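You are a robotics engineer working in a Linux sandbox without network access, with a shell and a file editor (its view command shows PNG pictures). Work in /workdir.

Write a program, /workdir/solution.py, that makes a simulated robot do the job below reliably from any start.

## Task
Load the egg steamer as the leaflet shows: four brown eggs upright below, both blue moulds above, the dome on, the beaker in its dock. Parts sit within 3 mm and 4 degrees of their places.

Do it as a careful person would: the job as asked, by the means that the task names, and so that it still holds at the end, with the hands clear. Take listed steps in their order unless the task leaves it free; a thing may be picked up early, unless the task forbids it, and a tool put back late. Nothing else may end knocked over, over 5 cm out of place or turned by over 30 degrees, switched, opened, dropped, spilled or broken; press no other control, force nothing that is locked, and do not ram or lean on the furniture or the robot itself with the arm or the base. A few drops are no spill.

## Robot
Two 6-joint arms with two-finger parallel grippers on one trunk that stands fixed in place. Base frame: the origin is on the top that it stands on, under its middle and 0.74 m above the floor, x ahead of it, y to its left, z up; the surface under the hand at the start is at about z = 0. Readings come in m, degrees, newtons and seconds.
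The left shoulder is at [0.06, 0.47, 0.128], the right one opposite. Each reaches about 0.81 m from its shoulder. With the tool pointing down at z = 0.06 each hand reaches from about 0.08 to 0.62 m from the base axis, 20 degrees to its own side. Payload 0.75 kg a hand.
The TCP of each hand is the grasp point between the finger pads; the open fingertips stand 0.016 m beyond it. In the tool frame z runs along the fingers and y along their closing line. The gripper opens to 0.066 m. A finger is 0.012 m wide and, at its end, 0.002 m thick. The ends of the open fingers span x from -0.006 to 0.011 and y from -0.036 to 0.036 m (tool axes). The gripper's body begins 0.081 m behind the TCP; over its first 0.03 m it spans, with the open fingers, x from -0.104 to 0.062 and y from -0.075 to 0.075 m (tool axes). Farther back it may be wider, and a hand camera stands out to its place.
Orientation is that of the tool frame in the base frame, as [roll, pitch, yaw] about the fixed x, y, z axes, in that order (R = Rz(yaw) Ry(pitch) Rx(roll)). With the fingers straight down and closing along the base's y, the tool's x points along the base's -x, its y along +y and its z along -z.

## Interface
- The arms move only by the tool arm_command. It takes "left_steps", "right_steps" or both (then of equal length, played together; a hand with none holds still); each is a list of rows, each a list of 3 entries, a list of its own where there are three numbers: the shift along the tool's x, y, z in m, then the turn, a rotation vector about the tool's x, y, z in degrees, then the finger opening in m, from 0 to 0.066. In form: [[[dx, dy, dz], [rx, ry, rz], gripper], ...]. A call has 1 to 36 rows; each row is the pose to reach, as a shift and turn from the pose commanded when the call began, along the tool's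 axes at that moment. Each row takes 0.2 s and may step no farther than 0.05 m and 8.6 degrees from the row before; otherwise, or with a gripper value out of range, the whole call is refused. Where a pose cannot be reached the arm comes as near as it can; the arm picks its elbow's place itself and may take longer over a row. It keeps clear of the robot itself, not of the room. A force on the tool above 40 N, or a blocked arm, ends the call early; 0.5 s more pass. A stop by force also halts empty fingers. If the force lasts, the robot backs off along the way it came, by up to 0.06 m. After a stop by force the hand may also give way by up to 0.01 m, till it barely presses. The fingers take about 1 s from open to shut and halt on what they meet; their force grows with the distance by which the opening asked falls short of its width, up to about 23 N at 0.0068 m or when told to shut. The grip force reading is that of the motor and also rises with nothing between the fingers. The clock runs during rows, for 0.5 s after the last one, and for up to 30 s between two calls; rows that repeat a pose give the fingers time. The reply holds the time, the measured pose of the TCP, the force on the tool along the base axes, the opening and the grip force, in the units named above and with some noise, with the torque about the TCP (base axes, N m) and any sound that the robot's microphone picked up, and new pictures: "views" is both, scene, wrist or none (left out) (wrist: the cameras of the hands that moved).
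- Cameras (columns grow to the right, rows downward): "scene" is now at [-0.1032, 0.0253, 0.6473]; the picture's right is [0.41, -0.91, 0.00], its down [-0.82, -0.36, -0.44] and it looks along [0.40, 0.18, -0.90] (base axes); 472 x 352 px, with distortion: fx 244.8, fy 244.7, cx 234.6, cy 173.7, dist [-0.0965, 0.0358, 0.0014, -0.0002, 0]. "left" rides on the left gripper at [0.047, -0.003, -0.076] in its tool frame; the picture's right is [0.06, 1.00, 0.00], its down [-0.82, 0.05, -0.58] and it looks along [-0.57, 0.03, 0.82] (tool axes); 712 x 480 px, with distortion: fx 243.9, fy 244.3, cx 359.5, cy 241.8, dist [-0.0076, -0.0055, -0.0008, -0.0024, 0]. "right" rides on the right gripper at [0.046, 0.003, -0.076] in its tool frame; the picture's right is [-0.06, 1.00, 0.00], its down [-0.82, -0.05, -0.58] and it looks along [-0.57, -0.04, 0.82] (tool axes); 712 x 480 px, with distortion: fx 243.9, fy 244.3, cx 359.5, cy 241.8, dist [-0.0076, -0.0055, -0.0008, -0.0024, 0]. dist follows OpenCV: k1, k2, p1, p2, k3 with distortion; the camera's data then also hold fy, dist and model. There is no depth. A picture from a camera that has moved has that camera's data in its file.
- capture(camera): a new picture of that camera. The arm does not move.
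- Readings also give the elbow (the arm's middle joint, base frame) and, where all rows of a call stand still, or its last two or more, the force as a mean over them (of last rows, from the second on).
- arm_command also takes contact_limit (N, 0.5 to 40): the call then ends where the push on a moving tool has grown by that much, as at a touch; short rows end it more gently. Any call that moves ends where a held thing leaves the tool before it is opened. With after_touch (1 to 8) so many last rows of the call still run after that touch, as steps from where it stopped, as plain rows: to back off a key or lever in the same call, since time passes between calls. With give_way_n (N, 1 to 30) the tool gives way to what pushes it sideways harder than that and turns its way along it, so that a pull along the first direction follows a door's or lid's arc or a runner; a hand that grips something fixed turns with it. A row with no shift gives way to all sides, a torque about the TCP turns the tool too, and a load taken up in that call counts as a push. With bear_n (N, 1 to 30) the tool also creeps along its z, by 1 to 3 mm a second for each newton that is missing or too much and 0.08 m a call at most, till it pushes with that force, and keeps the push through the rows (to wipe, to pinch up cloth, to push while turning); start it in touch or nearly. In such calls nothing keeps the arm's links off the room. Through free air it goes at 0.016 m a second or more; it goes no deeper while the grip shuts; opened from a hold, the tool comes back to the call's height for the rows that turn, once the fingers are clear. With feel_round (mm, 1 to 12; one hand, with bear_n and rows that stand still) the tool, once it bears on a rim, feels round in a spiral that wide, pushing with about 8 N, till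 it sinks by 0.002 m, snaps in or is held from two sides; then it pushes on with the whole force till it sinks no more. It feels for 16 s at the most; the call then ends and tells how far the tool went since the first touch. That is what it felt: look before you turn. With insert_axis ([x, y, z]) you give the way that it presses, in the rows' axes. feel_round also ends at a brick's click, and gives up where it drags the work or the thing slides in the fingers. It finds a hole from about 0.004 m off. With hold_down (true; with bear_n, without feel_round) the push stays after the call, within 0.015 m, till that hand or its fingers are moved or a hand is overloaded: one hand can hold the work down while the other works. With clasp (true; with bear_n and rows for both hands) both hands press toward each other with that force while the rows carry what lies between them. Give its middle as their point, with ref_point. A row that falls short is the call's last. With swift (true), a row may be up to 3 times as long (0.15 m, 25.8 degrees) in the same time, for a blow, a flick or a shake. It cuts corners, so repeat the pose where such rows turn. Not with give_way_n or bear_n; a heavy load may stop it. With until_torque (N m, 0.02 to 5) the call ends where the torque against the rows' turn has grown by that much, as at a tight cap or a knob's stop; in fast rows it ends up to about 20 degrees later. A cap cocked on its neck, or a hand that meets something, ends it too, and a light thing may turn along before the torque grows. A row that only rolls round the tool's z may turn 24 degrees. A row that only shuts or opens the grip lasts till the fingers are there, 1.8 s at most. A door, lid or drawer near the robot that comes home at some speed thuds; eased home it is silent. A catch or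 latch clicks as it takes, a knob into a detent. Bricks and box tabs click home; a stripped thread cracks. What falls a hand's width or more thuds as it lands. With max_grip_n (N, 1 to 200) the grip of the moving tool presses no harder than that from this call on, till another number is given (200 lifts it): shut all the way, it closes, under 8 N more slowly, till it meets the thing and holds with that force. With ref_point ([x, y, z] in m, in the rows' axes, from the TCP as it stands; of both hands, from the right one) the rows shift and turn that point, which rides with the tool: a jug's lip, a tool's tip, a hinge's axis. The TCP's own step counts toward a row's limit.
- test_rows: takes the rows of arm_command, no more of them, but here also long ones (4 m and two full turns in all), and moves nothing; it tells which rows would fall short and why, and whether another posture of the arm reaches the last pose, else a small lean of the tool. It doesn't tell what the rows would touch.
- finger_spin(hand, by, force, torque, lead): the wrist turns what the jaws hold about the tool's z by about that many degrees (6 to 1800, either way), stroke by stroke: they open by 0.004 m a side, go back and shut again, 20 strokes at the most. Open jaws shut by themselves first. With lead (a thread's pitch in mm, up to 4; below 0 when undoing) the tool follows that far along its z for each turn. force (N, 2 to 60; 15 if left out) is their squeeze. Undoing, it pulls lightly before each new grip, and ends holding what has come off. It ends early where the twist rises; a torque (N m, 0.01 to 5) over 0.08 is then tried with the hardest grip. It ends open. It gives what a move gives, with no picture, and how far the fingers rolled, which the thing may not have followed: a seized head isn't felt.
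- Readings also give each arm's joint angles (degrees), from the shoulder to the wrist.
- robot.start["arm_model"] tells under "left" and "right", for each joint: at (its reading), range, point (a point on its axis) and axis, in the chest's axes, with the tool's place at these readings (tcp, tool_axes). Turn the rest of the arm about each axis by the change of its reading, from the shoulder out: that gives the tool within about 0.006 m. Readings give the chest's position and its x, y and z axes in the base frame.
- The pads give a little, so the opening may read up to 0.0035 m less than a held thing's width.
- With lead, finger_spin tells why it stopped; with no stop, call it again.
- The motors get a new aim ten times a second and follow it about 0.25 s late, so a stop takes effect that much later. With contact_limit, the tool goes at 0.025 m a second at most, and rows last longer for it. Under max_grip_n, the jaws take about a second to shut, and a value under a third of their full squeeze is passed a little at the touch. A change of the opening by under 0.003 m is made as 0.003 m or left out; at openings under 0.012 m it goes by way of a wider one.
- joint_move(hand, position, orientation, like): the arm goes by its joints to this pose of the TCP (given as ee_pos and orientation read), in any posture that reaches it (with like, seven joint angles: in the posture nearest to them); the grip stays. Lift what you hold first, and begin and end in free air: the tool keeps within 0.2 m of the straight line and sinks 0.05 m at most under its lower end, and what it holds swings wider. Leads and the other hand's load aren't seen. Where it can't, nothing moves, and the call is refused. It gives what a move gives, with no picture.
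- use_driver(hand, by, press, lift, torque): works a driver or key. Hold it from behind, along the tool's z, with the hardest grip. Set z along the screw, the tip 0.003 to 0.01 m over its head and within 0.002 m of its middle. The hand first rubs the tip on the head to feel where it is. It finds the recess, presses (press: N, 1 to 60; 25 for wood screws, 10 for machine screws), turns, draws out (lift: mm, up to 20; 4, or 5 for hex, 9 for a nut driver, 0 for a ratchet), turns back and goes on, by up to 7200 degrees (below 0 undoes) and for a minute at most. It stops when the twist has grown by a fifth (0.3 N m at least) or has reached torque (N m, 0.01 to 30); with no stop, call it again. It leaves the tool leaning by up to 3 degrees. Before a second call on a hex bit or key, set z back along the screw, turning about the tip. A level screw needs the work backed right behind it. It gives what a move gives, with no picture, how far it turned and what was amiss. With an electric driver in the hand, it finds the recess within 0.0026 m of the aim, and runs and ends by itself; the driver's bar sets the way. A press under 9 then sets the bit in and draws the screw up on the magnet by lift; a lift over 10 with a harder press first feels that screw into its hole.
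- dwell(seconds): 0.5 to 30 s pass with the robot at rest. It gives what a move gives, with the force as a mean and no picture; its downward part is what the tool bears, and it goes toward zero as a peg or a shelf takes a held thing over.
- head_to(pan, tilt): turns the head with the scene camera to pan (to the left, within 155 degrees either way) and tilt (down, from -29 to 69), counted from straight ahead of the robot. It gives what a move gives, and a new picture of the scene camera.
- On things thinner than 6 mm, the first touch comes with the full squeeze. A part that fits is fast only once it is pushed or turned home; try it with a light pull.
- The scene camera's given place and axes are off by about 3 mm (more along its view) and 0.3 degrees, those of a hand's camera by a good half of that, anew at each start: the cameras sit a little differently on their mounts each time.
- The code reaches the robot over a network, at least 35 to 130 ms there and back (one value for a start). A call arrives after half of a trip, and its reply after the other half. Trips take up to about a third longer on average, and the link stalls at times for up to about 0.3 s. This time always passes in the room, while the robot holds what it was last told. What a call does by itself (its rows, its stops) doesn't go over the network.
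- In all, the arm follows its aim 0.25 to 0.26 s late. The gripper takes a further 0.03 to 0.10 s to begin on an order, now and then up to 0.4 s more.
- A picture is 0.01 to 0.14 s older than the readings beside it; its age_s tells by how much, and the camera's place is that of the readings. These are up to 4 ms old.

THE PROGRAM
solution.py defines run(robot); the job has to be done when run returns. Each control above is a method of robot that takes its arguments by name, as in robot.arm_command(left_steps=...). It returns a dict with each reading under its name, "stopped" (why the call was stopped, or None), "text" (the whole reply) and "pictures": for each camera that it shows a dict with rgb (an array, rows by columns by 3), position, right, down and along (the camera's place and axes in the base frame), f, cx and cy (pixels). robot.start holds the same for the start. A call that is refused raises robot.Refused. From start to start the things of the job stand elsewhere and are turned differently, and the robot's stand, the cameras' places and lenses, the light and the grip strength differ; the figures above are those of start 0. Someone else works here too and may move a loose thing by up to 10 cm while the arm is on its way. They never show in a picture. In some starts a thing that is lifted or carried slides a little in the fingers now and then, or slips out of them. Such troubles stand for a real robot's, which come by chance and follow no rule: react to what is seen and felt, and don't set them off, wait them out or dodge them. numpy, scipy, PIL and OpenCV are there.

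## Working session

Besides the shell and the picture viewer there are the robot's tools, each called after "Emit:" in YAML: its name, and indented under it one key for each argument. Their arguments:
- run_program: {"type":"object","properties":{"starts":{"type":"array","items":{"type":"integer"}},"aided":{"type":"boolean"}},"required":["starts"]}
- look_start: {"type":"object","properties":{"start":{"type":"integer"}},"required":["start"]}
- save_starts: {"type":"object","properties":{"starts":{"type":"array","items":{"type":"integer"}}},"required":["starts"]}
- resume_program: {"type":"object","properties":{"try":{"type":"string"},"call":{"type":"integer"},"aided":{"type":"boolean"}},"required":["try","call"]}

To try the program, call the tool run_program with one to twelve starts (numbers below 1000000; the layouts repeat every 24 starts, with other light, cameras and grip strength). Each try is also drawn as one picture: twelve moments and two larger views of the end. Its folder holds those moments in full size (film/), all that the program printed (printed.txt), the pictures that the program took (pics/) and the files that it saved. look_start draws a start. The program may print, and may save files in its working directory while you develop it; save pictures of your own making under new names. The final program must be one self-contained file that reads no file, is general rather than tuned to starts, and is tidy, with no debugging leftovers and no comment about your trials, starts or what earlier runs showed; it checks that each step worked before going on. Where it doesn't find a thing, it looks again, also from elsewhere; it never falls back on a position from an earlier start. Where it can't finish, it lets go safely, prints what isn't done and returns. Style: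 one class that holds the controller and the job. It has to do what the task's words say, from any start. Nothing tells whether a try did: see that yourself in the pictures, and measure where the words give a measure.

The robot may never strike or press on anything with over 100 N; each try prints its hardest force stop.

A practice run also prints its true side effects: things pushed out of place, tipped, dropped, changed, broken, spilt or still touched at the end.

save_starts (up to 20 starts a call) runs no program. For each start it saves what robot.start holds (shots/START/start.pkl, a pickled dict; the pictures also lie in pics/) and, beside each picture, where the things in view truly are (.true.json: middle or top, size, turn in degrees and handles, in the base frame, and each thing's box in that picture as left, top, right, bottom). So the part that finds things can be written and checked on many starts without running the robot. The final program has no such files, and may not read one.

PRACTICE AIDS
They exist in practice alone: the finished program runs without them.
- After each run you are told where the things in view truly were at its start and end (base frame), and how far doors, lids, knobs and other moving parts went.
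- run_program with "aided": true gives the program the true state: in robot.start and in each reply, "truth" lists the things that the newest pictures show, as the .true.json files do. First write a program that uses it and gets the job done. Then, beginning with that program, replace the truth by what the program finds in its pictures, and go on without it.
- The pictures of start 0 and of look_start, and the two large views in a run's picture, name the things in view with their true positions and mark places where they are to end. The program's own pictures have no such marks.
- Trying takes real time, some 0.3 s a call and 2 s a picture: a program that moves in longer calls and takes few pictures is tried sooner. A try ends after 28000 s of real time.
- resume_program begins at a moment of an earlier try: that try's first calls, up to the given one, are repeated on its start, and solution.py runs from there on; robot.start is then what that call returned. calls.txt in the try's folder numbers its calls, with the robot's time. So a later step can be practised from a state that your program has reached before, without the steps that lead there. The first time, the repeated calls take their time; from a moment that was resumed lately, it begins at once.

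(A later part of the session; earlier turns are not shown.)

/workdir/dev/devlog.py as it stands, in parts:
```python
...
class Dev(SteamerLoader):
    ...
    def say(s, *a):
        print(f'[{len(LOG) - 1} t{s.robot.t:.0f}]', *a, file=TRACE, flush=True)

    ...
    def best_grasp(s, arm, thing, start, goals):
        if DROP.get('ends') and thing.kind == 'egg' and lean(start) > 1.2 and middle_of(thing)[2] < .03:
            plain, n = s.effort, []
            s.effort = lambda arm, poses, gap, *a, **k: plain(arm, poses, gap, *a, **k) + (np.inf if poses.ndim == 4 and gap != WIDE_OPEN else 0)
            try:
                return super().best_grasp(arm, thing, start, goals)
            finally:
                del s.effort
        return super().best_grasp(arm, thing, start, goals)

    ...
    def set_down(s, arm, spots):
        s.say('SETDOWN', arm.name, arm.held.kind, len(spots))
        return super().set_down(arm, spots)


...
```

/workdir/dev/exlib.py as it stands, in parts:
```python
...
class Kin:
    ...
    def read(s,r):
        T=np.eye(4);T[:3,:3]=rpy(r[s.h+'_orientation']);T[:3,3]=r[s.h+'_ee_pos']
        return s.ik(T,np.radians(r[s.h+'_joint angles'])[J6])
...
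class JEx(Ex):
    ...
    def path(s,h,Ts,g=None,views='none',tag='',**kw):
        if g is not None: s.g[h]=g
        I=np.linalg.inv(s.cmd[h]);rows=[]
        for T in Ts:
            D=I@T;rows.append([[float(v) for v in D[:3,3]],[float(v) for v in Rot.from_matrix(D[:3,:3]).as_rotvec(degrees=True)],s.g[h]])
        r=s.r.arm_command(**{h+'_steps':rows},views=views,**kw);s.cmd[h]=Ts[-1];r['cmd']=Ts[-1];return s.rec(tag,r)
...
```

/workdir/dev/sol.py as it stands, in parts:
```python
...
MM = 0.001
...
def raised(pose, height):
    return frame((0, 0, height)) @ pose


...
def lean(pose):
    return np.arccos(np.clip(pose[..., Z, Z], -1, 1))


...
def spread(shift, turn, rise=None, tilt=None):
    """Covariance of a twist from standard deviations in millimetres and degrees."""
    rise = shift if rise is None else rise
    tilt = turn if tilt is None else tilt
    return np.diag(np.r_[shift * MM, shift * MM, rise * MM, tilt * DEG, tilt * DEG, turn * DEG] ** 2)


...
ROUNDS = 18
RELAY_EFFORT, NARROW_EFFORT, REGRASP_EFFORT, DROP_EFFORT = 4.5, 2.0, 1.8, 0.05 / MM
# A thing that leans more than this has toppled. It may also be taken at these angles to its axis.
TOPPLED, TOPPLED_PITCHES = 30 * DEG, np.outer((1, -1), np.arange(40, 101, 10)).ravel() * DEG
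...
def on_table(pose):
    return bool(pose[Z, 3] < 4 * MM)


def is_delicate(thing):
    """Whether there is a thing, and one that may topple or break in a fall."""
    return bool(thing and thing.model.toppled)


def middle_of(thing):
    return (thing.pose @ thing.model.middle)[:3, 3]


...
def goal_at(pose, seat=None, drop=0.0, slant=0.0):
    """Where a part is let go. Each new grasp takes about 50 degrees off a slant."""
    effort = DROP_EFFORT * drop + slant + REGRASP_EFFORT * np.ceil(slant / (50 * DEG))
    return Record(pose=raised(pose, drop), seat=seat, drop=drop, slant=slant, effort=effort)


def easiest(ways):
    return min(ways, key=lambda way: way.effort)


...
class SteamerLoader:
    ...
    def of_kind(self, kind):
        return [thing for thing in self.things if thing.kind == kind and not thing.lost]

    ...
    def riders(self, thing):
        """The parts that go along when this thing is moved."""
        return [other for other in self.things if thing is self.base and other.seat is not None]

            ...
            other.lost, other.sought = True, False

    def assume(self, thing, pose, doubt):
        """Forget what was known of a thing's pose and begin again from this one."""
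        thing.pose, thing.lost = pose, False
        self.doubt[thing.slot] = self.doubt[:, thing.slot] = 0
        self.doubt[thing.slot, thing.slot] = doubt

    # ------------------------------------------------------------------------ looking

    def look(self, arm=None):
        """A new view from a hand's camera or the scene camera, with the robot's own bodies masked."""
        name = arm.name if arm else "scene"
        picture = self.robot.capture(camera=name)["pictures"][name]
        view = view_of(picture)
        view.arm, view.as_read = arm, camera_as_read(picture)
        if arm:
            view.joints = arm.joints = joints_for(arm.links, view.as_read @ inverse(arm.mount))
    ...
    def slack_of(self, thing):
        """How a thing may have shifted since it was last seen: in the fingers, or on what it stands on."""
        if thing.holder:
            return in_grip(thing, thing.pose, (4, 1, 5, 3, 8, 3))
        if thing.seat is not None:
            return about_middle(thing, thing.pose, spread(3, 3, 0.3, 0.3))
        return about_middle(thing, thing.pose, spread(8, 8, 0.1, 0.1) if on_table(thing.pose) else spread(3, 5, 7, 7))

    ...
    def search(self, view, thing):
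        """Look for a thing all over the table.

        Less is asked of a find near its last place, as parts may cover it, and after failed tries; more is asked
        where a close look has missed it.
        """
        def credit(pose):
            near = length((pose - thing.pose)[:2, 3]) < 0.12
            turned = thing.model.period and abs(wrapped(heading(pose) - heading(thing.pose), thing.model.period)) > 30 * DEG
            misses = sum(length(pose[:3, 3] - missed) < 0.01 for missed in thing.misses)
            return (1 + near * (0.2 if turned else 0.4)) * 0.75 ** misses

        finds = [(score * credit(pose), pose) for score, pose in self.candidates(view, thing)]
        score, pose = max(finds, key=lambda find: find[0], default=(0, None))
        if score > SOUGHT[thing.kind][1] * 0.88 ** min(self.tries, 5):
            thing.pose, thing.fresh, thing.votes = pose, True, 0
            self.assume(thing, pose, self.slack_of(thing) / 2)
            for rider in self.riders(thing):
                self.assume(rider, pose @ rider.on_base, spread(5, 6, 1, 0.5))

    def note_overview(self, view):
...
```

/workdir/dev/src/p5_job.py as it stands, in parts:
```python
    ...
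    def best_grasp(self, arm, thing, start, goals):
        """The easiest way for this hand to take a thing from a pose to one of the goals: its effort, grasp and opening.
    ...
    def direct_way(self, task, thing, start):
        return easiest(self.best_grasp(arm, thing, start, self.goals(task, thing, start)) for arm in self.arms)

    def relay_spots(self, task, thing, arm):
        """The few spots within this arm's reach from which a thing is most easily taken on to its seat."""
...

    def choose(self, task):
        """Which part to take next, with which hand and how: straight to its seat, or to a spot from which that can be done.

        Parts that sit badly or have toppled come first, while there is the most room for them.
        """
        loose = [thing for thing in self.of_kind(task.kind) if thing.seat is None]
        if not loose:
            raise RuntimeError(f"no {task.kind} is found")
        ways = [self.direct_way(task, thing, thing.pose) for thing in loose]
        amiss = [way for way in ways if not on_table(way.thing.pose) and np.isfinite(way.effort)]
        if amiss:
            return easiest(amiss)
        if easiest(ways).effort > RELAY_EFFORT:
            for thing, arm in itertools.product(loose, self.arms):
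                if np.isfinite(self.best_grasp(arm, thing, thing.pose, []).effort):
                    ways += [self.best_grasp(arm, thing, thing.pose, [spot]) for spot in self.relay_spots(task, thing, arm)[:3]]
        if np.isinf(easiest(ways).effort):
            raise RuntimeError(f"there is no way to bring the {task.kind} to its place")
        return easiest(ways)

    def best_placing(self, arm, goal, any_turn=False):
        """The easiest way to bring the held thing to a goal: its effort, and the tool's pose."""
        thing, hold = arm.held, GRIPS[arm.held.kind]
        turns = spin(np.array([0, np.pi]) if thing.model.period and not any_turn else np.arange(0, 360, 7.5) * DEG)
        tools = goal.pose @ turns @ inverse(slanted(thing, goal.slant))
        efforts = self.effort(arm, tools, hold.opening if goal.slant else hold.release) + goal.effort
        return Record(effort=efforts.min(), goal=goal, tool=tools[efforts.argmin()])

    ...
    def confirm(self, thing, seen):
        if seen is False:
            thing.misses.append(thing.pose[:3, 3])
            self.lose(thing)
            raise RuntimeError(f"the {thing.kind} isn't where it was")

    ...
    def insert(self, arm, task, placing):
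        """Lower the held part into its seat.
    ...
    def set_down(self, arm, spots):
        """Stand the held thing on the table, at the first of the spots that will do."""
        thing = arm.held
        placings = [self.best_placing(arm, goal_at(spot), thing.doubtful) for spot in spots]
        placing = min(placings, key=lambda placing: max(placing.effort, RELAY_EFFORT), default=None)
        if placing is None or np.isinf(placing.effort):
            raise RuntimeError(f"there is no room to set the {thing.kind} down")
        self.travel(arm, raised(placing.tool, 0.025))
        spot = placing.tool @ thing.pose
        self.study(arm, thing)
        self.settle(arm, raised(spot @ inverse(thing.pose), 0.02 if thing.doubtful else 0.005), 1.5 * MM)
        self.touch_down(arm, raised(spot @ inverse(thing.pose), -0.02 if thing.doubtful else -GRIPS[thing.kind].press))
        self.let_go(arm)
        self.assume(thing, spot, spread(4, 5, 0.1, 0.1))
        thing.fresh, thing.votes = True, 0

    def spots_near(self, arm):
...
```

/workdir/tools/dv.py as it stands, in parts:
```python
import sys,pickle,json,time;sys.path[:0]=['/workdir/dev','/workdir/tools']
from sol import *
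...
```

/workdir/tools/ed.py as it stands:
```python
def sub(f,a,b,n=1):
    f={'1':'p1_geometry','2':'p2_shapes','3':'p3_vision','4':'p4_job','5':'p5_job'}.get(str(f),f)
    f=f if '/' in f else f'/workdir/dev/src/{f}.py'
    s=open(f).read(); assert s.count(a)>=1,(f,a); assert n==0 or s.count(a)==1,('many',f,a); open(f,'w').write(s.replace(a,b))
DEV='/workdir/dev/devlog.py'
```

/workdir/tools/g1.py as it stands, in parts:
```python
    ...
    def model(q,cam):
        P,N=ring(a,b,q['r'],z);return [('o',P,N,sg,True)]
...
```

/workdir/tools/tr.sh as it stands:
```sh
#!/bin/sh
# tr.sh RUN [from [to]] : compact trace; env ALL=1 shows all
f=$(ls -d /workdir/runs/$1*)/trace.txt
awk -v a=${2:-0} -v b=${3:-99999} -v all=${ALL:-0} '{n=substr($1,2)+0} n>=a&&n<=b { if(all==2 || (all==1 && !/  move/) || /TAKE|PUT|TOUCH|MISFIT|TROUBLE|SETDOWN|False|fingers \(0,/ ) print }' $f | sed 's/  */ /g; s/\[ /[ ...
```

Emit:
run_program:
  starts: [62,61,51,56]
  aided: true

```text
start 62: the program ran to its end; ended at 614 s after 241 calls; force stops 0; side effects: es egg d is still touched; picture: runs/035_start62/film.png
truly, at the start (base frame, m): egg steamer base middle [0.379, 0.23, 0.031], turned -93.0 degrees; water pan middle [0.259, 0.434, 0.01], turned -103.0 degrees; egg rack middle [0.416, 0.444, 0.025], turned -88.0 degrees; brown egg middle [0.128, 0.307, 0.028], turned -29.0 degrees; brown egg middle [0.165, 0.126, 0.028], turned 6.0 degrees; brown egg middle [0.259, 0.252, 0.028], turned 95.0 degrees; brown egg middle [0.079, 0.106, 0.028], turned 23.0 degrees; upper tier middle [0.409, 0.03, 0.045], turned -92.0 degrees; blue egg bite mould middle [0.23, 0.315, 0.015], turned -90.0 degrees; blue egg bite mould middle [0.194, -0.1, 0.015], turned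 8.0 degrees; steamer dome middle [0.295, 0.623, 0.034], turned 89.0 degrees; water beaker middle [0.235, 0.163, 0.03], turned -97.0 degrees; waffle iron base middle [0.382, -0.49, 0.045], turned -90.0 degrees; leaflet middle [0.619, -0.46, 0.133], turned -90.0 degrees; upper waffle plate middle [0.44, -0.305, 0.023], turned -90.0 degrees; lower waffle plate middle [0.305, -0.305, 0.006], turned -90.0 degrees
truly, at the end (base frame, m): egg steamer base middle [0.418, 0.217, 0.031], turned -104.0 degrees; water pan middle [0.259, 0.434, 0.01], turned -103.0 degrees; egg rack middle [0.423, 0.238, 0.075], turned -104.0 degrees; brown egg middle [0.086, 0.28, 0.022], turned -55.0 degrees; brown egg middle [0.165, 0.126, 0.028], turned 6.0 degrees; brown egg middle [0.402, 0.279, 0.067], turned 110.0 degrees; brown egg middle [0.167, 0.225, 0.064], turned 90.0 degrees; upper tier middle [0.409, 0.03, 0.045], turned -92.0 degrees; blue egg bite mould middle [0.23, 0.315, 0.015], turned -90.0 degrees; blue egg bite mould middle [0.194, -0.1, 0.015], turned 8.0 degrees; steamer dome middle [0.295, 0.623, 0.034], turned 89.0 degrees; water beaker middle [0.224, 0.157, 0.017], turned -28.0 degrees; wooden egg holder middle [0.265, 0.045, 0.01], turned -90.0 degrees; clamp knob middle [0.21, -0.4, 0.011], turned -90.0 degrees; waffle iron base middle [0.382, -0.49, 0.045], turned -90.0 degrees; pin cap middle [0.205, -0.34, 0.009], turned -90.0 degrees
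Trouble: the base isn't where it was
Trouble: DEV drop
Trouble: DEV drop
Trouble: there is no room to set the egg down
Trouble: there is no room to set the egg down
Trouble: there is no room to set the egg down
Trouble: there is no room to set the egg down
Trouble: there is no room to set the egg down
Trouble: there is no room to set the egg down
Trouble: there is no room to set the egg down
Trouble: there is no room to set the egg down
Trouble: there is no room to set the egg down
Trouble: there is no room to set the egg down
Trouble: there is no room to set the egg down
Trouble: there is no room to set the egg down
Trouble: there is no room to set the egg down
Trouble: there is no room to set the egg down
Trouble: there is no room to set the egg down
Trouble: there is no room to set the egg down
Trouble: there is no room to set the egg down
Trouble: there is no room to set the egg down
Not done: egg, tier, mould, dome, beaker.
cpu 234.46186487100002 calls 242 pictures 114

start 61: the program ran to its end; ended at 520 s after 233 calls; force stops 0; side effects: none; picture: runs/035_start61/film.png
truly, at the start (base frame, m): egg steamer base middle [0.384, 0.135, 0.031], turned -90.0 degrees; water pan middle [0.28, 0.34, 0.01], turned -91.0 degrees; egg rack middle [0.427, 0.327, 0.025], turned -92.0 degrees; brown egg middle [0.16, 0.138, 0.028], turned 56.0 degrees; brown egg middle [0.091, 0.13, 0.028], turned 174.0 degrees; brown egg middle [0.154, 0.215, 0.028], turned -139.0 degrees; brown egg middle [0.138, -0.091, 0.028], turned 19.0 degrees; upper tier middle [0.416, -0.072, 0.045], turned -99.0 degrees; blue egg bite mould middle [0.229, 0.212, 0.015], turned -89.0 degrees; blue egg bite mould middle [0.24, 0.118, 0.015], turned -92.0 degrees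; steamer dome middle [0.383, 0.517, 0.034], turned -44.0 degrees; water beaker middle [0.237, 0.052, 0.03], turned -109.0 degrees; wooden egg holder middle [0.265, -0.055, 0.01], turned -90.0 degrees; leaflet middle [0.613, 0.166, 0.133], turned -88.0 degrees; waffle iron top middle [0.344, -0.24, 0.012], turned -90.0 degrees; lamp cap middle [0.205, -0.38, 0.008], turned -90.0 degrees
truly, at the end (base frame, m): egg steamer base middle [0.384, 0.135, 0.031], turned -90.0 degrees; water pan middle [0.28, 0.34, 0.01], turned -91.0 degrees; egg rack middle [0.384, 0.157, 0.075], turned -90.0 degrees; brown egg middle [0.203, 0.024, 0.021], turned -62.0 degrees; brown egg middle [0.414, 0.123, 0.066], turned -135.0 degrees; brown egg middle [0.355, 0.192, 0.066], turned 90.0 degrees; brown egg middle [0.354, 0.124, 0.066], turned 90.0 degrees; upper tier middle [0.416, -0.072, 0.045], turned -99.0 degrees; blue egg bite mould middle [0.229, 0.212, 0.015], turned -89.0 degrees; blue egg bite mould middle [0.24, 0.118, 0.015], turned -92.0 degrees; steamer dome middle [0.383, 0.517, 0.034], turned -44.0 degrees; water beaker middle [0.239, 0.054, 0.03], turned -109.0 degrees; clamp knob middle [0.21, -0.5, 0.011], turned -90.0 degrees; pin cap middle [0.205, -0.44, 0.009], turned -90.0 degrees; lower waffle plate middle [0.305, -0.405, 0.006], turned -90.0 degrees; lamp cap middle [0.205, -0.38, 0.008], turned -90.0 degrees
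Trouble: DEV drop
Trouble: DEV drop
Trouble: there is no way to bring the egg to its place
Trouble: there is no way to bring the egg to its place
Trouble: there is no way to bring the egg to its place
Trouble: there is no way to bring the egg to its place
Trouble: there is no way to bring the egg to its place
Trouble: there is no way to bring the egg to its place
Trouble: there is no way to bring the egg to its place
Trouble: there is no way to bring the egg to its place
Trouble: there is no way to bring the egg to its place
Trouble: there is no way to bring the egg to its place
Trouble: there is no way to bring the egg to its place
Trouble: there is no way to bring the egg to its place
Trouble: there is no way to bring the egg to its place
Trouble: there is no way to bring the egg to its place
Trouble: there is no way to bring the egg to its place
Trouble: there is no way to bring the egg to its place
Trouble: there is no way to bring the egg to its place
Trouble: there is no way to bring the egg to its place
Not done: egg, tier, mould, dome, beaker.
cpu 174.545856564 calls 234 pictures 102

start 51: the program ran to its end; ended at 543 s after 259 calls; force stops 0; side effects: none; picture: runs/035_start51/film.png
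truly, at the start (base frame, m): egg steamer base middle [0.39, 0.128, 0.031], turned -94.0 degrees; water pan middle [0.253, 0.327, 0.01], turned -91.0 degrees; egg rack middle [0.413, 0.327, 0.025], turned -97.0 degrees; brown egg middle [0.159, 0.103, 0.028], turned -129.0 degrees; brown egg middle [0.125, -0.093, 0.028], turned -163.0 degrees; brown egg middle [0.106, -0.008, 0.028], turned 42.0 degrees; brown egg middle [0.212, -0.177, 0.028], turned 129.0 degrees; upper tier middle [0.415, -0.08, 0.045], turned -87.0 degrees; blue egg bite mould middle [0.219, 0.209, 0.015], turned -5.0 degrees; blue egg bite mould middle [0.233, 0.111, 0.015], turned -96.0 degrees; steamer dome middle [0.426, 0.514, 0.034], turned -19.0 degrees; water beaker middle [0.132, 0.292, 0.03], turned 96.0 degrees; wooden egg holder middle [0.265, -0.055, 0.01], turned -90.0 degrees; waffle iron top middle [0.344, -0.24, 0.012], turned -90.0 degrees; leaflet middle [0.612, 0.106, 0.133], turned -90.0 degrees; lamp cap middle [0.205, -0.38, 0.008], turned -90.0 degrees
truly, at the end (base frame, m): egg steamer base middle [0.39, 0.128, 0.031], turned -94.0 degrees; water pan middle [0.253, 0.327, 0.01], turned -91.0 degrees; egg rack middle [0.39, 0.151, 0.075], turned -94.0 degrees; brown egg middle [0.358, 0.119, 0.067], turned -43.0 degrees; brown egg middle [0.362, 0.186, 0.067], turned -126.0 degrees; brown egg middle [0.336, 0.54, 0.022], turned 54.0 degrees; brown egg middle [0.418, 0.115, 0.067], turned -143.0 degrees; upper tier middle [0.415, -0.08, 0.045], turned -87.0 degrees; blue egg bite mould middle [0.219, 0.209, 0.015], turned -5.0 degrees; blue egg bite mould middle [0.233, 0.111, 0.015], turned -96.0 degrees; steamer dome middle [0.427, 0.513, 0.034], turned -19.0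 degrees; water beaker middle [0.132, 0.292, 0.03], turned 96.0 degrees; clamp knob middle [0.21, -0.5, 0.011], turned -90.0 degrees; pin cap middle [0.205, -0.44, 0.009], turned -90.0 degrees; lamp cap middle [0.205, -0.38, 0.008], turned -90.0 degrees; lower waffle plate middle [0.305, -0.405, 0.006], turned -90.0 degrees
Trouble: DEV drop
Trouble: no clear way for the left hand
Trouble: DEV drop
Trouble: there is no way to bring the egg to its place
Trouble: there is no way to bring the egg to its place
Trouble: there is no way to bring the egg to its place
Trouble: there is no way to bring the egg to its place
Trouble: there is no way to bring the egg to its place
Trouble: there is no way to bring the egg to its place
Trouble: there is no way to bring the egg to its place
Trouble: there is no way to bring the egg to its place
Trouble: there is no way to bring the egg to its place
Trouble: there is no way to bring the egg to its place
Trouble: there is no way to bring the egg to its place
Trouble: the egg isn't where it was
Trouble: there is no way to bring the egg to its place
Trouble: there is no way to bring the egg to its place
Trouble: there is no way to bring the egg to its place
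Trouble: there is no way to bring the egg to its place
Trouble: there is no way to bring the egg to its place
Trouble: there is no way to bring the egg to its place
Not done: egg, tier, mould, dome, beaker.
cpu 146.679403278 calls 260 pictures 116

start 56: the program ran to its end; ended at 464 s after 188 calls; force stops 0; side effects: none; picture: runs/035_start56/film.png
truly, at the start (base frame, m): egg steamer base middle [0.349, 0.232, 0.031], turned -93.0 degrees; water pan middle [0.223, 0.439, 0.01], turned 93.0 degrees; egg rack middle [0.42, 0.44, 0.025], turned -90.0 degrees; brown egg middle [0.228, 0.19, 0.028], turned 94.0 degrees; brown egg middle [0.299, 0.079, 0.031], turned -90.0 degrees; brown egg middle [0.06, 0.123, 0.028], turned 8.0 degrees; brown egg middle [0.138, 0.064, 0.028], turned -22.0 degrees; upper tier middle [0.431, 0.029, 0.045], turned -89.0 degrees; blue egg bite mould middle [0.199, 0.267, 0.015], turned 5.0 degrees; blue egg bite mould middle [0.143, -0.03, 0.015], turned -171.0 degrees; steamer dome middle [0.357, 0.616, 0.034], turned 143.0 degrees; water beaker middle [0.123, 0.184, 0.03], turned -59.0 degrees; waffle iron base middle [0.382, -0.49, 0.045], turned -90.0 degrees; leaflet middle [0.619, -0.46, 0.133], turned -90.0 degrees; upper waffle plate middle [0.44, -0.305, 0.023], turned -90.0 degrees; lower waffle plate middle [0.305, -0.305, 0.006], turned -90.0 degrees
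truly, at the end (base frame, m): egg steamer base middle [0.349, 0.232, 0.031], turned -93.0 degrees; water pan middle [0.223, 0.439, 0.01], turned 93.0 degrees; egg rack middle [0.35, 0.255, 0.075], turned -93.0 degrees; brown egg middle [0.322, 0.291, 0.066], turned 63.0 degrees; brown egg middle [0.378, 0.22, 0.066], turned -69.0 degrees; brown egg middle [0.271, 0.652, 0.022], turned 135.0 degrees; brown egg middle [0.107, 0.184, 0.022], turned 106.0 degrees; upper tier middle [0.431, 0.029, 0.045], turned -89.0 degrees; blue egg bite mould middle [0.199, 0.267, 0.015], turned 5.0 degrees; blue egg bite mould middle [0.143, -0.03, 0.015], turned -171.0 degrees; steamer dome middle [0.357, 0.616, 0.034], turned 143.0 degrees; water beaker middle [0.15, 0.187, 0.03], turned -78.0 degrees; clamp knob middle [0.21, -0.4, 0.011], turned -90.0 degrees; waffle iron base middle [0.382, -0.49, 0.045], turned -90.0 degrees; pin cap middle [0.205, -0.34, 0.009], turned -90.0 degrees; lower waffle plate middle [0.305, -0.305, 0.006], turned -90.0 degrees
Trouble: DEV drop
Trouble: DEV drop
Trouble: there is no way to bring the egg to its place
Trouble: there is no way to bring the egg to its place
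Trouble: there is no way to bring the egg to its place
Trouble: there is no way to bring the egg to its place
Trouble: there is no way to bring the egg to its place
Trouble: there is no way to bring the egg to its place
Trouble: there is no way to bring the egg to its place
Trouble: the egg isn't where it was
Trouble: there is no way to bring the egg to its place
Trouble: there is no way to bring the egg to its place
Trouble: there is no way to bring the egg to its place
Trouble: there is no way to bring the egg to its place
Trouble: there is no way to bring the egg to its place
Trouble: there is no way to bring the egg to its place
Trouble: there is no way to bring the egg to its place
Trouble: there is no way to bring the egg to its place
Trouble: there is no way to bring the egg to its place
Trouble: there is no way to bring the egg to its place
Not done: egg, tier, mould, dome, beaker.
cpu 168.58643707099998 calls 189 pictures 90
```

```bash
cd /workdir; ALL=1 C=190 tools/tr.sh 035_start62 | grep -v "see . \(base\|rack\|tier\|holder\) True" | grep -B14 -m1 "no room"; for s in 61 51 56; do ALL=1 C=150 tools/tr.sh 035_start$s | grep "CHOOSE\|PUT\|DEV" | tail -n +2 | cut -c1-70 | tr '\n' ';'; echo; done
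```

```text
[150 t266] search S egg False [100. 49.7 71.1] 13 [0.1, 0.09, 0.08]
[152 t274] search S dome True [298.5 629.9 0.] -91 [0.6, 0.6, 0.6]
[152 t274] search S egg True [108.2 36. 28.6] 120 [0.85, 0.85, 0.85]
[154 t287] see l egg True n40 m0.96 s1 [4. 1.1 1.2 1.8 -3.5 1.1] | true [120. 12. 22.] tilt 102 est-true [3.2 0.9 -1.8]
[156 t292] see l egg True n40 m0.97 s0 [-0. -0.3 0.3 0.3 0.4 -0.2] | true [120. 12. 22.] tilt 102 est-true [3.1 0.9 -1.3]
[156 t292] CHOOSE egg left 11.06 cpu 0.9
[158 t297] see l egg True n40 m0.88 s2 [-0.8 0.5 -0.5 0.9 4. -2.1] | true [120. 12. 22.] tilt 102 est-true [3.1 1. -1.2]
[160 t299] see l egg True n40 m0.92 s2 [-1.2 0.4 0.2 1.8 3.6 -0.9] | true [120. 12. 22.] tilt 102 est-true [3. 1.1 -1.2]
[160 t299] TAKE left egg [108.9 36.4 27.1] joints [-79.4 36.3 75.4 -6. 80. 70.8] lean 13
[162 t301] see l egg True n34 m0.89 s5 [-2.2 1.3 0.7 3. 4.9 0.6] | true [120. 12. 22.] tilt 102 est-true [3.2 0.8 -1.2]
[164 t302] see l egg True n36 m0.87 s5 [-2.6 1.5 0.6 3.8 6. 0.5] | true [120. 12. 22.] tilt 102 est-true [3.3 0.7 -1.2]
[165 t304] fingers (0, 13) gap 0.0553 12.0
[167 t306] see l egg* True n27 m0.94 s24 n28 m0.96 s5 [-0.4 1.4 2.2 1.9 1.4 -1.1] | true [121. 12. 51.] tilt 100 est-true [2.4 1. -1.3]
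[167 t306] SETDOWN left egg 41
[167 t306] TROUBLE there is no room to set the egg down
[22 t49] PUT left rack 0 0.0 0 effort 0.01 joints [-44. 20.8 86.5 0.5 ;[37 t76] CHOOSE egg left 0.39 cpu 1.2;[52 t100] TROUBLE DEV drop;[57 t115] CHOOSE egg left 10.93 cpu 1.5;[69 t130] PUT left egg 0 0.00495 75 effort 5.97 joints [-49.2 30.4 74.;[83 t152] CHOOSE egg left 4.28 cpu 0.8;[99 t171] PUT left egg 3 0.0 0 effort 0.92 joints [-43.5 30.7 78. 0.6 ;[115 t196] CHOOSE egg left 0.43 cpu 0.7;[128 t220] TROUBLE DEV drop;[135 t250] CHOOSE egg left 0.39 cpu 0.8;[148 t265] PUT left egg 0 0.0 0 effort 0.5 joints [-44. 30.9 74.2 -0.6;[165 t291] CHOOSE egg left 0.86 cpu 0.5;[174 t306] PUT left egg 1 0.0 0 effort 1.44 joints [-53.5 18.1 96.6 10;
[19 t47] PUT left rack 0 0.0 0 effort 0.0 joints [-42.8 22.8 83.1 0.1 ;[33 t65] CHOOSE egg left 0.39 cpu 1.1;[46 t86] TROUBLE DEV drop;[53 t116] CHOOSE egg left 10.93 cpu 1.5;[64 t129] PUT left egg 0 0.00495 75 effort 6.45 joints [-38.6 31.8 73.;[79 t151] CHOOSE egg left 4.27 cpu 1.4;[99 t208] CHOOSE egg left 4.42 cpu 1.3;[113 t232] PUT left egg 1 0.0 0 effort 2.35 joints [-63.7 14.8 110.9 5;[128 t256] CHOOSE egg left 0.46 cpu 0.7;[142 t285] TROUBLE DEV drop;[148 t302] CHOOSE egg left 0.68 cpu 0.5;[164 t323] PUT left egg 3 0.0 0 effort 0.84 joints [-43.1 9.2 109.4 1.;[179 t349] CHOOSE egg left 2.71 cpu 0.2;[195 t374] CHOOSE egg left 0.39 cpu 0.3;[204 t386] PUT left egg 0 0.0 0 effort 0.42 joints [-44.4 32.7 71.1 0.;
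[19 t42] PUT left rack 0 0.0 0 effort 0.02 joints [-36.3 5.4 109. -0.2;[34 t61] CHOOSE egg left 0.39 cpu 1.3;[47 t84] TROUBLE DEV drop;[50 t92] CHOOSE egg left 0.4 cpu 1.3;[64 t131] TROUBLE DEV drop;[83 t186] CHOOSE egg left 0.69 cpu 0.8;[92 t200] PUT left egg 3 0.0 0 effort 0.7 joints [-35.4 0.1 120.2 1.5 ;[107 t220] CHOOSE egg left 0.74 cpu 0.5;[116 t232] PUT left egg 0 0.0 0 effort 0.89 joints [-38. 14.8 100.5 -0;
```

```bash
cd /workdir; cat > /tmp/e37.py <<'EOF'
import sys; sys.path.insert(0,'/workdir/tools')
from ed import *
s=open('/workdir/dev/src/p5_job.py').read()
a=s.index('    def choose(');b=s.index('    def best_placing(')
new='''    def relays(self, task, thing, arm):
        """Ways for this hand to bring a thing to a better spot. One that has toppled may be laid there as it is."""
        way = self.best_grasp(arm, thing, thing.pose, [])
        if np.isinf(way.effort):
            return []
        way.effort += LYING_EFFORT if lean(thing.pose) > TOPPLED else np.inf
        return [way] + [self.best_grasp(arm, thing, thing.pose, [spot]) for spot in self.relay_spots(task, thing, arm)[:3]]

    def choose(self, task):
        """Which part to take next, with which hand and how: straight to its seat, or to a spot from which that can be done.

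        Parts that sit badly or have toppled come first, while there is the most room for them.
        """
        loose = [thing for thing in self.of_kind(task.kind) if thing.seat is None]
        if not loose:
            raise RuntimeError(f"no {task.kind} is found")
        for group in filter(None, ([thing for thing in loose if not on_table(thing.pose)], loose)):
            ways = [self.direct_way(task, thing, thing.pose) for thing in group]
            if easiest(ways).effort > RELAY_EFFORT:
                ways += [way for thing in group for arm in self.arms for way in self.relays(task, thing, arm)]
            if np.isfinite(easiest(ways).effort):
                return easiest(ways)
        raise RuntimeError(f"there is no way to bring the {task.kind} to its place")

'''
open('/workdir/dev/src/p5_job.py','w').write(s[:a]+new+s[b:])
sub(4,'RELAY_EFFORT, NARROW_EFFORT, REGRASP_EFFORT, DROP_EFFORT = 4.5, 2.0, 1.8, 0.05 / MM','RELAY_EFFORT, LYING_EFFORT, NARROW_EFFORT, REGRASP_EFFORT, DROP_EFFORT = 4.5, 12.0, 2.0, 1.8, 0.05 / MM')
sub(5,'''        """Stand the held thing on the table, at the first of the spots that will do."""
        thing = arm.held
        placings = [self.best_placing(arm, goal_at(spot), thing.doubtful) for spot in spots]
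''','''        """Stand the held thing on the table at the first of the spots that will do, or else lay it there on its side."""
        thing = arm.held
        goals = [goal_at(spot) for spot in spots] + [lying_at(thing, spot) for spot in spots if is_delicate(thing)]
        placings = [self.best_placing(arm, goal, thing.doubtful) for goal in goals]
''')
sub(5,'''        self.assume(thing, spot, spread(4, 5, 0.1, 0.1))
        thing.fresh, thing.votes = True, 0
''','''        self.find_at(thing, spot)
''')
sub(4,'''            thing.pose, thing.fresh, thing.votes = pose, True, 0
            self.assume(thing, pose, self.slack_of(thing) / 2)
            for rider in self.riders(thing):
                self.assume(rider, pose @ rider.on_base, spread(5, 6, 1, 0.5))
''','''            self.find_at(thing, pose)
''')
sub(4,'''    # ------------------------------------------------------------------------ looking
''','''    def find_at(self, thing, pose):
        """Begin with a rough pose of a thing, which a close look has yet to confirm."""
        thing.pose, thing.fresh, thing.votes = pose, True, 0
        self.assume(thing, pose, self.slack_of(thing) / 2)
        for rider in self.riders(thing):
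            self.assume(rider, pose @ rider.on_base, spread(5, 6, 1, 0.5))

    # ------------------------------------------------------------------------ looking
''')
sub(4,'''def easiest(ways):''','''def lying_at(thing, spot):
    """The goal at which a thing lies on its side at this spot."""
    lying = thing.model.toppled[0]
    return Record(pose=raised(spot, (lying @ thing.model.middle - thing.model.middle)[Z, 3]), slant=lean(lying), effort=0.0)


def easiest(ways):''')
sub(DEV,"middle_of(thing)[2] < .03:","middle_of(thing)[2] < .03 and not getattr(thing, 'laid', 0):")
sub(DEV,"        s.say('SETDOWN', arm.name, arm.held.kind, len(spots))\n","        s.say('SETDOWN', arm.name, arm.held.kind, len(spots))\n        arm.held.laid = 1\n")
EOF
python /tmp/e37.py; grep -n "toppled" dev/src/p2_shapes.py; grep -n "lying=" dev/src/p2_shapes.py;  dev/hook.sh "{'egg':2,'ends':1,'skip':('pan',)}" "'tier'"
```

```text
84:    toppled = [frame((0, 0, height * MM), about(Z, turn * DEG) @ about(Y, tilt * DEG)) @ inverse(middle)
86:    return Record(near=near, far=far or near, solids=blocks[:len(solids)], blocks=blocks, middle=middle, toppled=toppled,
75:def shape(near, far=None, solids=(), glass=(), patches=(), period=0.0, mass=0.05, nod=0.0, lying=()):
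169:        mass=0.06, nod=4, lying=[(102, 22), (45, 21)]),
177:        mass=0.04, lying=[(79, 20.8)]),
184:        mass=0.02, lying=[(87, 16.6)]),
1931:DROP, STOP = {'egg':2,'ends':1,'skip':('pan',)}, 'tier'
```

Emit:
run_program:
  starts: [62,61,51,56]
  aided: true

```text
start 62: the program ran to its end; ended at 548 s after 220 calls; force stops 0; side effects: none; picture: runs/036_start62/film.png
truly, at the start (base frame, m): egg steamer base middle [0.379, 0.23, 0.031], turned -93.0 degrees; water pan middle [0.259, 0.434, 0.01], turned -103.0 degrees; egg rack middle [0.416, 0.444, 0.025], turned -88.0 degrees; brown egg middle [0.128, 0.307, 0.028], turned -29.0 degrees; brown egg middle [0.165, 0.126, 0.028], turned 6.0 degrees; brown egg middle [0.259, 0.252, 0.028], turned 95.0 degrees; brown egg middle [0.079, 0.106, 0.028], turned 23.0 degrees; upper tier middle [0.409, 0.03, 0.045], turned -92.0 degrees; blue egg bite mould middle [0.23, 0.315, 0.015], turned -90.0 degrees; blue egg bite mould middle [0.194, -0.1, 0.015], turned 8.0 degrees; steamer dome middle [0.295, 0.623, 0.034], turned 89.0 degrees; water beaker middle [0.235, 0.163, 0.03], turned -97.0 degrees; waffle iron base middle [0.382, -0.49, 0.045], turned -90.0 degrees; leaflet middle [0.619, -0.46, 0.133], turned -90.0 degrees; upper waffle plate middle [0.44, -0.305, 0.023], turned -90.0 degrees; lower waffle plate middle [0.305, -0.305, 0.006], turned -90.0 degrees
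truly, at the end (base frame, m): egg steamer base middle [0.379, 0.23, 0.031], turned -93.0 degrees; water pan middle [0.259, 0.434, 0.01], turned -103.0 degrees; egg rack middle [0.38, 0.253, 0.075], turned -93.0 degrees; brown egg middle [0.159, 0.106, 0.022], turned 5.0 degrees; brown egg middle [0.168, 0.167, 0.021], turned -4.0 degrees; brown egg middle [0.409, 0.217, 0.066], turned 85.0 degrees; brown egg middle [0.352, 0.288, 0.066], turned 40.0 degrees; upper tier middle [0.409, 0.03, 0.045], turned -92.0 degrees; blue egg bite mould middle [0.23, 0.315, 0.015], turned -90.0 degrees; blue egg bite mould middle [0.194, -0.1, 0.015], turned 8.0 degrees; steamer dome middle [0.295, 0.623, 0.034], turned 89.0 degrees; water beaker middle [0.235, 0.163, 0.03], turned -97.0 degrees; clamp knob middle [0.21, -0.4, 0.011], turned -90.0 degrees; waffle iron base middle [0.382, -0.49, 0.045], turned -90.0 degrees; pin cap middle [0.205, -0.34, 0.009], turned -90.0 degrees; drip tray middle [0.267, -0.64, 0.01], turned -90.0 degrees
Trouble: DEV drop
Trouble: DEV drop
Trouble: the egg can't be taken as planned
Trouble: there is no way to bring the egg to its place
Trouble: there is no way to bring the egg to its place
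Trouble: there is no way to bring the egg to its place
Trouble: there is no way to bring the egg to its place
Trouble: there is no way to bring the egg to its place
Trouble: there is no way to bring the egg to its place
Trouble: there is no way to bring the egg to its place
Trouble: there is no way to bring the egg to its place
Trouble: there is no way to bring the egg to its place
Trouble: there is no way to bring the egg to its place
Trouble: there is no way to bring the egg to its place
Trouble: there is no way to bring the egg to its place
Trouble: there is no way to bring the egg to its place
Trouble: there is no way to bring the egg to its place
Trouble: there is no way to bring the egg to its place
Trouble: there is no way to bring the egg to its place
Trouble: there is no way to bring the egg to its place
Trouble: there is no way to bring the egg to its place
Not done: egg, tier, mould, dome, beaker.
cpu 171.266292024 calls 221 pictures 103

start 61: the program ran to its end; ended at 578 s after 301 calls; force stops 0; side effects: none; picture: runs/036_start61/film.png
truly, at the start (base frame, m): egg steamer base middle [0.384, 0.135, 0.031], turned -90.0 degrees; water pan middle [0.28, 0.34, 0.01], turned -91.0 degrees; egg rack middle [0.427, 0.327, 0.025], turned -92.0 degrees; brown egg middle [0.16, 0.138, 0.028], turned 56.0 degrees; brown egg middle [0.091, 0.13, 0.028], turned 174.0 degrees; brown egg middle [0.154, 0.215, 0.028], turned -139.0 degrees; brown egg middle [0.138, -0.091, 0.028], turned 19.0 degrees; upper tier middle [0.416, -0.072, 0.045], turned -99.0 degrees; blue egg bite mould middle [0.229, 0.212, 0.015], turned -89.0 degrees; blue egg bite mould middle [0.24, 0.118, 0.015], turned -92.0 degrees; steamer dome middle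 [0.383, 0.517, 0.034], turned -44.0 degrees; water beaker middle [0.237, 0.052, 0.03], turned -109.0 degrees; wooden egg holder middle [0.265, -0.055, 0.01], turned -90.0 degrees; leaflet middle [0.613, 0.166, 0.133], turned -88.0 degrees; waffle iron top middle [0.344, -0.24, 0.012], turned -90.0 degrees; lamp cap middle [0.205, -0.38, 0.008], turned -90.0 degrees
truly, at the end (base frame, m): egg steamer base middle [0.434, 0.112, 0.031], turned -89.0 degrees; water pan middle [0.28, 0.34, 0.01], turned -91.0 degrees; egg rack middle [0.433, 0.135, 0.075], turned -89.0 degrees; brown egg middle [0.462, 0.169, 0.066], turned -22.0 degrees; brown egg middle [0.402, 0.168, 0.066], turned -133.0 degrees; brown egg middle [0.403, 0.1, 0.067], turned -116.0 degrees; brown egg middle [0.463, 0.101, 0.067], turned 62.0 degrees; upper tier middle [0.416, -0.072, 0.045], turned -99.0 degrees; blue egg bite mould middle [0.229, 0.212, 0.015], turned -89.0 degrees; blue egg bite mould middle [0.24, 0.118, 0.015], turned -92.0 degrees; steamer dome middle [0.383, 0.517, 0.034], turned -44.0 degrees; water beaker middle [0.238, 0.053, 0.03], turned -109.0 degrees; clamp knob middle [0.21, -0.5, 0.011], turned -90.0 degrees; pin cap middle [0.205, -0.44, 0.009], turned -90.0 degrees; lamp cap middle [0.205, -0.38, 0.008], turned -90.0 degrees; lower waffle plate middle [0.305, -0.405, 0.006], turned -90.0 degrees
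Trouble: the base isn't where it was
Trouble: DEV drop
Trouble: DEV drop
Trouble: there is no way to bring the egg to its place
Trouble: there is no way to bring the egg to its place
Trouble: there is no way to bring the egg to its place
The steamer is loaded.
cpu 108.956859423 calls 302 pictures 125

start 51: the program ran to its end; ended at 754 s after 384 calls; force stops 0; side effects: none; picture: runs/036_start51/film.png
truly, at the start (base frame, m): egg steamer base middle [0.39, 0.128, 0.031], turned -94.0 degrees; water pan middle [0.253, 0.327, 0.01], turned -91.0 degrees; egg rack middle [0.413, 0.327, 0.025], turned -97.0 degrees; brown egg middle [0.159, 0.103, 0.028], turned -129.0 degrees; brown egg middle [0.125, -0.093, 0.028], turned -163.0 degrees; brown egg middle [0.106, -0.008, 0.028], turned 42.0 degrees; brown egg middle [0.212, -0.177, 0.028], turned 129.0 degrees; upper tier middle [0.415, -0.08, 0.045], turned -87.0 degrees; blue egg bite mould middle [0.219, 0.209, 0.015], turned -5.0 degrees; blue egg bite mould middle [0.233, 0.111, 0.015], turned -96.0 degrees; steamer dome middle [0.426, 0.514, 0.034], turned -19.0 degrees; water beaker middle [0.132, 0.292, 0.03], turned 96.0 degrees; wooden egg holder middle [0.265, -0.055, 0.01], turned -90.0 degrees; waffle iron top middle [0.344, -0.24, 0.012], turned -90.0 degrees; leaflet middle [0.612, 0.106, 0.133], turned -90.0 degrees; lamp cap middle [0.205, -0.38, 0.008], turned -90.0 degrees
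truly, at the end (base frame, m): egg steamer base middle [0.39, 0.128, 0.031], turned -94.0 degrees; water pan middle [0.253, 0.327, 0.01], turned -91.0 degrees; egg rack middle [0.391, 0.15, 0.075], turned -94.0 degrees; brown egg middle [0.423, 0.182, 0.067], turned -166.0 degrees; brown egg middle [0.418, 0.114, 0.066], turned -94.0 degrees; brown egg middle [0.358, 0.118, 0.067], turned 120.0 degrees; brown egg middle [0.363, 0.186, 0.067], turned 122.0 degrees; upper tier middle [0.415, -0.08, 0.045], turned -87.0 degrees; blue egg bite mould middle [0.219, 0.209, 0.015], turned -5.0 degrees; blue egg bite mould middle [0.233, 0.111, 0.015], turned -96.0 degrees; steamer dome middle [0.426, 0.514, 0.034], turned -19.0 degrees; water beaker middle [0.132, 0.292, 0.03], turned 96.0 degrees; clamp knob middle [0.21, -0.5, 0.011], turned -90.0 degrees; pin cap middle [0.205, -0.44, 0.009], turned -90.0 degrees; lamp cap middle [0.205, -0.38, 0.008], turned -90.0 degrees; lower waffle plate middle [0.305, -0.405, 0.006], turned -90.0 degrees
Trouble: DEV drop
Trouble: the left arm was stopped: stopped in row 4 (left hand): the held thing left the tool; the commanded pose is now the measured one
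Trouble: the egg isn't where it was
Trouble: the egg has moved
Trouble: the egg has moved
Trouble: DEV drop
Trouble: the egg isn't where it was
Trouble: the egg can't be taken as planned
Trouble: there is no way to bring the egg to its place
Trouble: there is no way to bring the egg to its place
Trouble: there is no way to bring the egg to its place
The steamer is loaded.
cpu 162.47963727799998 calls 385 pictures 155

start 56: the program ran to its end; ended at 354 s after 136 calls; force stops 0; side effects: none; picture: runs/036_start56/film.png
truly, at the start (base frame, m): egg steamer base middle [0.349, 0.232, 0.031], turned -93.0 degrees; water pan middle [0.223, 0.439, 0.01], turned 93.0 degrees; egg rack middle [0.42, 0.44, 0.025], turned -90.0 degrees; brown egg middle [0.228, 0.19, 0.028], turned 94.0 degrees; brown egg middle [0.299, 0.079, 0.031], turned -90.0 degrees; brown egg middle [0.06, 0.123, 0.028], turned 8.0 degrees; brown egg middle [0.138, 0.064, 0.028], turned -22.0 degrees; upper tier middle [0.431, 0.029, 0.045], turned -89.0 degrees; blue egg bite mould middle [0.199, 0.267, 0.015], turned 5.0 degrees; blue egg bite mould middle [0.143, -0.03, 0.015], turned -171.0 degrees; steamer dome middle [0.357, 0.616, 0.034], turned 143.0 degrees; water beaker middle [0.123, 0.184, 0.03], turned -59.0 degrees; waffle iron base middle [0.382, -0.49, 0.045], turned -90.0 degrees; leaflet middle [0.619, -0.46, 0.133], turned -90.0 degrees; upper waffle plate middle [0.44, -0.305, 0.023], turned -90.0 degrees; lower waffle plate middle [0.305, -0.305, 0.006], turned -90.0 degrees
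truly, at the end (base frame, m): egg steamer base middle [0.416, 0.239, 0.031], turned -104.0 degrees; water pan middle [0.223, 0.439, 0.01], turned 93.0 degrees; egg rack middle [0.422, 0.261, 0.075], turned -104.0 degrees; brown egg middle [0.088, 0.056, 0.021], turned -119.0 degrees; brown egg middle [0.299, 0.079, 0.031], turned -90.0 degrees; brown egg middle [0.062, 0.168, 0.022], turned -5.0 degrees; brown egg middle [0.139, 0.064, 0.028], turned -21.0 degrees; upper tier middle [0.431, 0.029, 0.045], turned -89.0 degrees; blue egg bite mould middle [0.199, 0.267, 0.015], turned 5.0 degrees; blue egg bite mould middle [0.143, -0.03, 0.015], turned -171.0 degrees; steamer dome middle [0.357, 0.616, 0.034], turned 143.0 degrees; water beaker middle [0.123, 0.184, 0.03], turned -59.0 degrees; clamp knob middle [0.21, -0.4, 0.011], turned -90.0 degrees; waffle iron base middle [0.382, -0.49, 0.045], turned -90.0 degrees; pin cap middle [0.205, -0.34, 0.009], turned -90.0 degrees; lower waffle plate middle [0.305, -0.305, 0.006], turned -90.0 degrees
Trouble: the base isn't where it was
Trouble: DEV drop
Trouble: DEV drop
Trouble: no clear way for the left hand
Trouble: no clear way for the left hand
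Trouble: no clear way for the left hand
Trouble: no clear way for the left hand
Trouble: no clear way for the left hand
Trouble: no clear way for the left hand
Trouble: no clear way for the left hand
Trouble: 1.5158978785430297 is not a number from -1.5 to 1.5
Trouble: no clear way for the left hand
Trouble: 1.5158980362553407 is not a number from -1.5 to 1.5
Trouble: no clear way for the left hand
Trouble: 1.5158981685446875 is not a number from -1.5 to 1.5
Trouble: no clear way for the left hand
Trouble: 1.5158983374524584 is not a number from -1.5 to 1.5
Trouble: no clear way for the left hand
Trouble: 1.5158983887815407 is not a number from -1.5 to 1.5
Trouble: no clear way for the left hand
Trouble: 1.5158984332266061 is not a number from -1.5 to 1.5
Trouble: no clear way for the left hand
Trouble: 1.515898180864785 is not a number from -1.5 to 1.5
Trouble: no clear way for the left hand
Trouble: 1.5158982168033481 is not a number from -1.5 to 1.5
Trouble: no clear way for the left hand
Trouble: 1.5158981642435303 is not a number from -1.5 to 1.5
Trouble: no clear way for the left hand
Not done: egg, tier, mould, dome, beaker.
cpu 168.28227024100002 calls 128 pictures 57
```

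```bash
cd /workdir; ALL=2 C=170 tools/tr.sh 036_start56 | grep -v "see . \(base\|rack\|tier\|holder\) True" | grep -B16 -A6 -m1 "no clear way"; echo; ALL=1 C=130 tools/tr.sh 036_start62 | grep "CHOOSE\|PUT\|TROUBLE\|SETDOWN\|TAKE" | grep -v "no way" | tail -12
```

```text
[93 t220] move l [55.4 271. 69.1] miss [-0. 0.3 0.3] [0. -0.1 -0.1] F [-0.5, 0.5, 1.5]
[94 t220] see l egg True n40 m0.89 s1 [0.3 1. 0.1 0.2 -0.7 -1.] | true [63. 275. 22.] tilt 74 est-true [-1.4 -2.4 -0.8]
[94 t220] TAKE left egg [85.9 260.1 15.] joints [-112.7 4.3 135.8 22.7 70. 3.3] lean 35
[95 t222] move l [55.3 271. 29.] miss [-0.1 -0.3 0.9] [-0.2 0.1 -0.1] F [-0.5, -1.1, 2.9]
[96 t222] see l egg True n40 m0.84 s1 [-0.2 0.4 0.3 0.4 -1.3 0.3] | true [63. 275. 22.] tilt 74 est-true [-1.4 -2.5 -0.5]
[97 t224] fingers (0, 13) gap 0.052 12.0
[98 t226] move l [56.2 271.2 59.] miss [0.3 0. -0.1] [0. -0. -0.] F [-0.1, -0.7, -4.8]
[99 t226] see l egg* True n27 m0.96 s6 [-0.5 1.1 0.9 1.4 2. -0.2] | true [63. 276. 51.] tilt 78 est-true [-1.3 -2.6 0.6]
[99 t226] SETDOWN left egg 43
[100 t237] move l [53.2 82.4 58.5] miss [-0.5 0. 0.3] [-0.1 0. 0.2] F [-0.5, 0.2, 1.4]
[101 t237] see l egg* True n27 m0.88 s2 [-0.5 0.2 0.2 0.7 1.6 -0.] | true [60. 82. 54.] tilt 2 est-true [0.4 -1.9 0.2]
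[102 t239] move l [53.1 82.4 38.4] miss [-0.2 0.1 -0.3] [-0.2 0. -0.1] F [-0.4, -0.5, 0.9]
[103 t240] move l [53.1 82.4 32.4] miss [0.1 0.1 0.3] [0. -0.2 0.2] F [0.8, 4.3, 1.6]
[103 t240] TOUCH 0.3
[104 t241] fingers (0.057999999999999996,) gap 0.0569 0.1
[105 t243] move l [53.5 81.8 79.1] miss [0.6 -0.3 0.2] [-0.1 0.1 0.3] F [-0.2, -0.7, -3.4]
[106 t243] TROUBLE no clear way for the left hand
[107 t246] move l [54.1 81.5 124.3] miss [-0. -0.5 -0.2] [-0.2 0.1 0.1] F [-0.2, -0.7, -3.9]
[108 t246] search S leaflet True [527.4 231.9 0.] 1 [0.4, 0.27, 0.27]
[108 t246] search S base True [422.9 263.3 0.] -103 [0.42, 0.42, 0.42]
[108 t246] search S holder True [267.2 43.7 0.] 90 [0.63, 0.63, 0.63]
[108 t246] search S dome True [354.4 622.3 0.] 143 [0.66, 0.66, 0.66]
[108 t246] search S tier True [436.9 29.7 0.] 91 [0.65, 0.65, 0.65]

[91 t205] TAKE left egg [420.2 243.2 64.7] joints [-49.8 33.8 77.4 29.8 93.1 -121.6] lean 38
[96 t211] PUT left egg 3 0.0 0 effort 1.45 joints [-33.8 30.7 84.3 4.1 104.1 6.3]
[111 t234] CHOOSE egg left 0.39 cpu 0.7
[115 t244] TAKE left egg [129.2 309.8 0.] joints [-66.7 -22.1 151.4 0. 50.8 -6.4] lean 0
[124 t261] TROUBLE DEV drop
[127 t271] CHOOSE egg left 0.41 cpu 0.7
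[129 t282] STANCE TAKE egg 0 -> 95 87 | true [159. 106. 22.] tilt 95 est-true [2.6 0.2 -2.1]
[129 t282] TROUBLE the egg can't be taken as planned
[132 t288] STANCE TAKE egg 0 -> 100 79 | true [168. 167. 21.] tilt 82 est-true [2.8 1.7 -0.5]
[138 t304] CHOOSE egg left 0.66 cpu 0.8
[142 t311] TAKE left egg [261. 254.1 -0.] joints [-47. 0.5 128.6 0. 51. -31.7] lean 0
[147 t317] PUT left egg 0 0.0 0 effort 0.68 joints [-35.7 19.2 93.7 0.6 67.2 -8.9]
```

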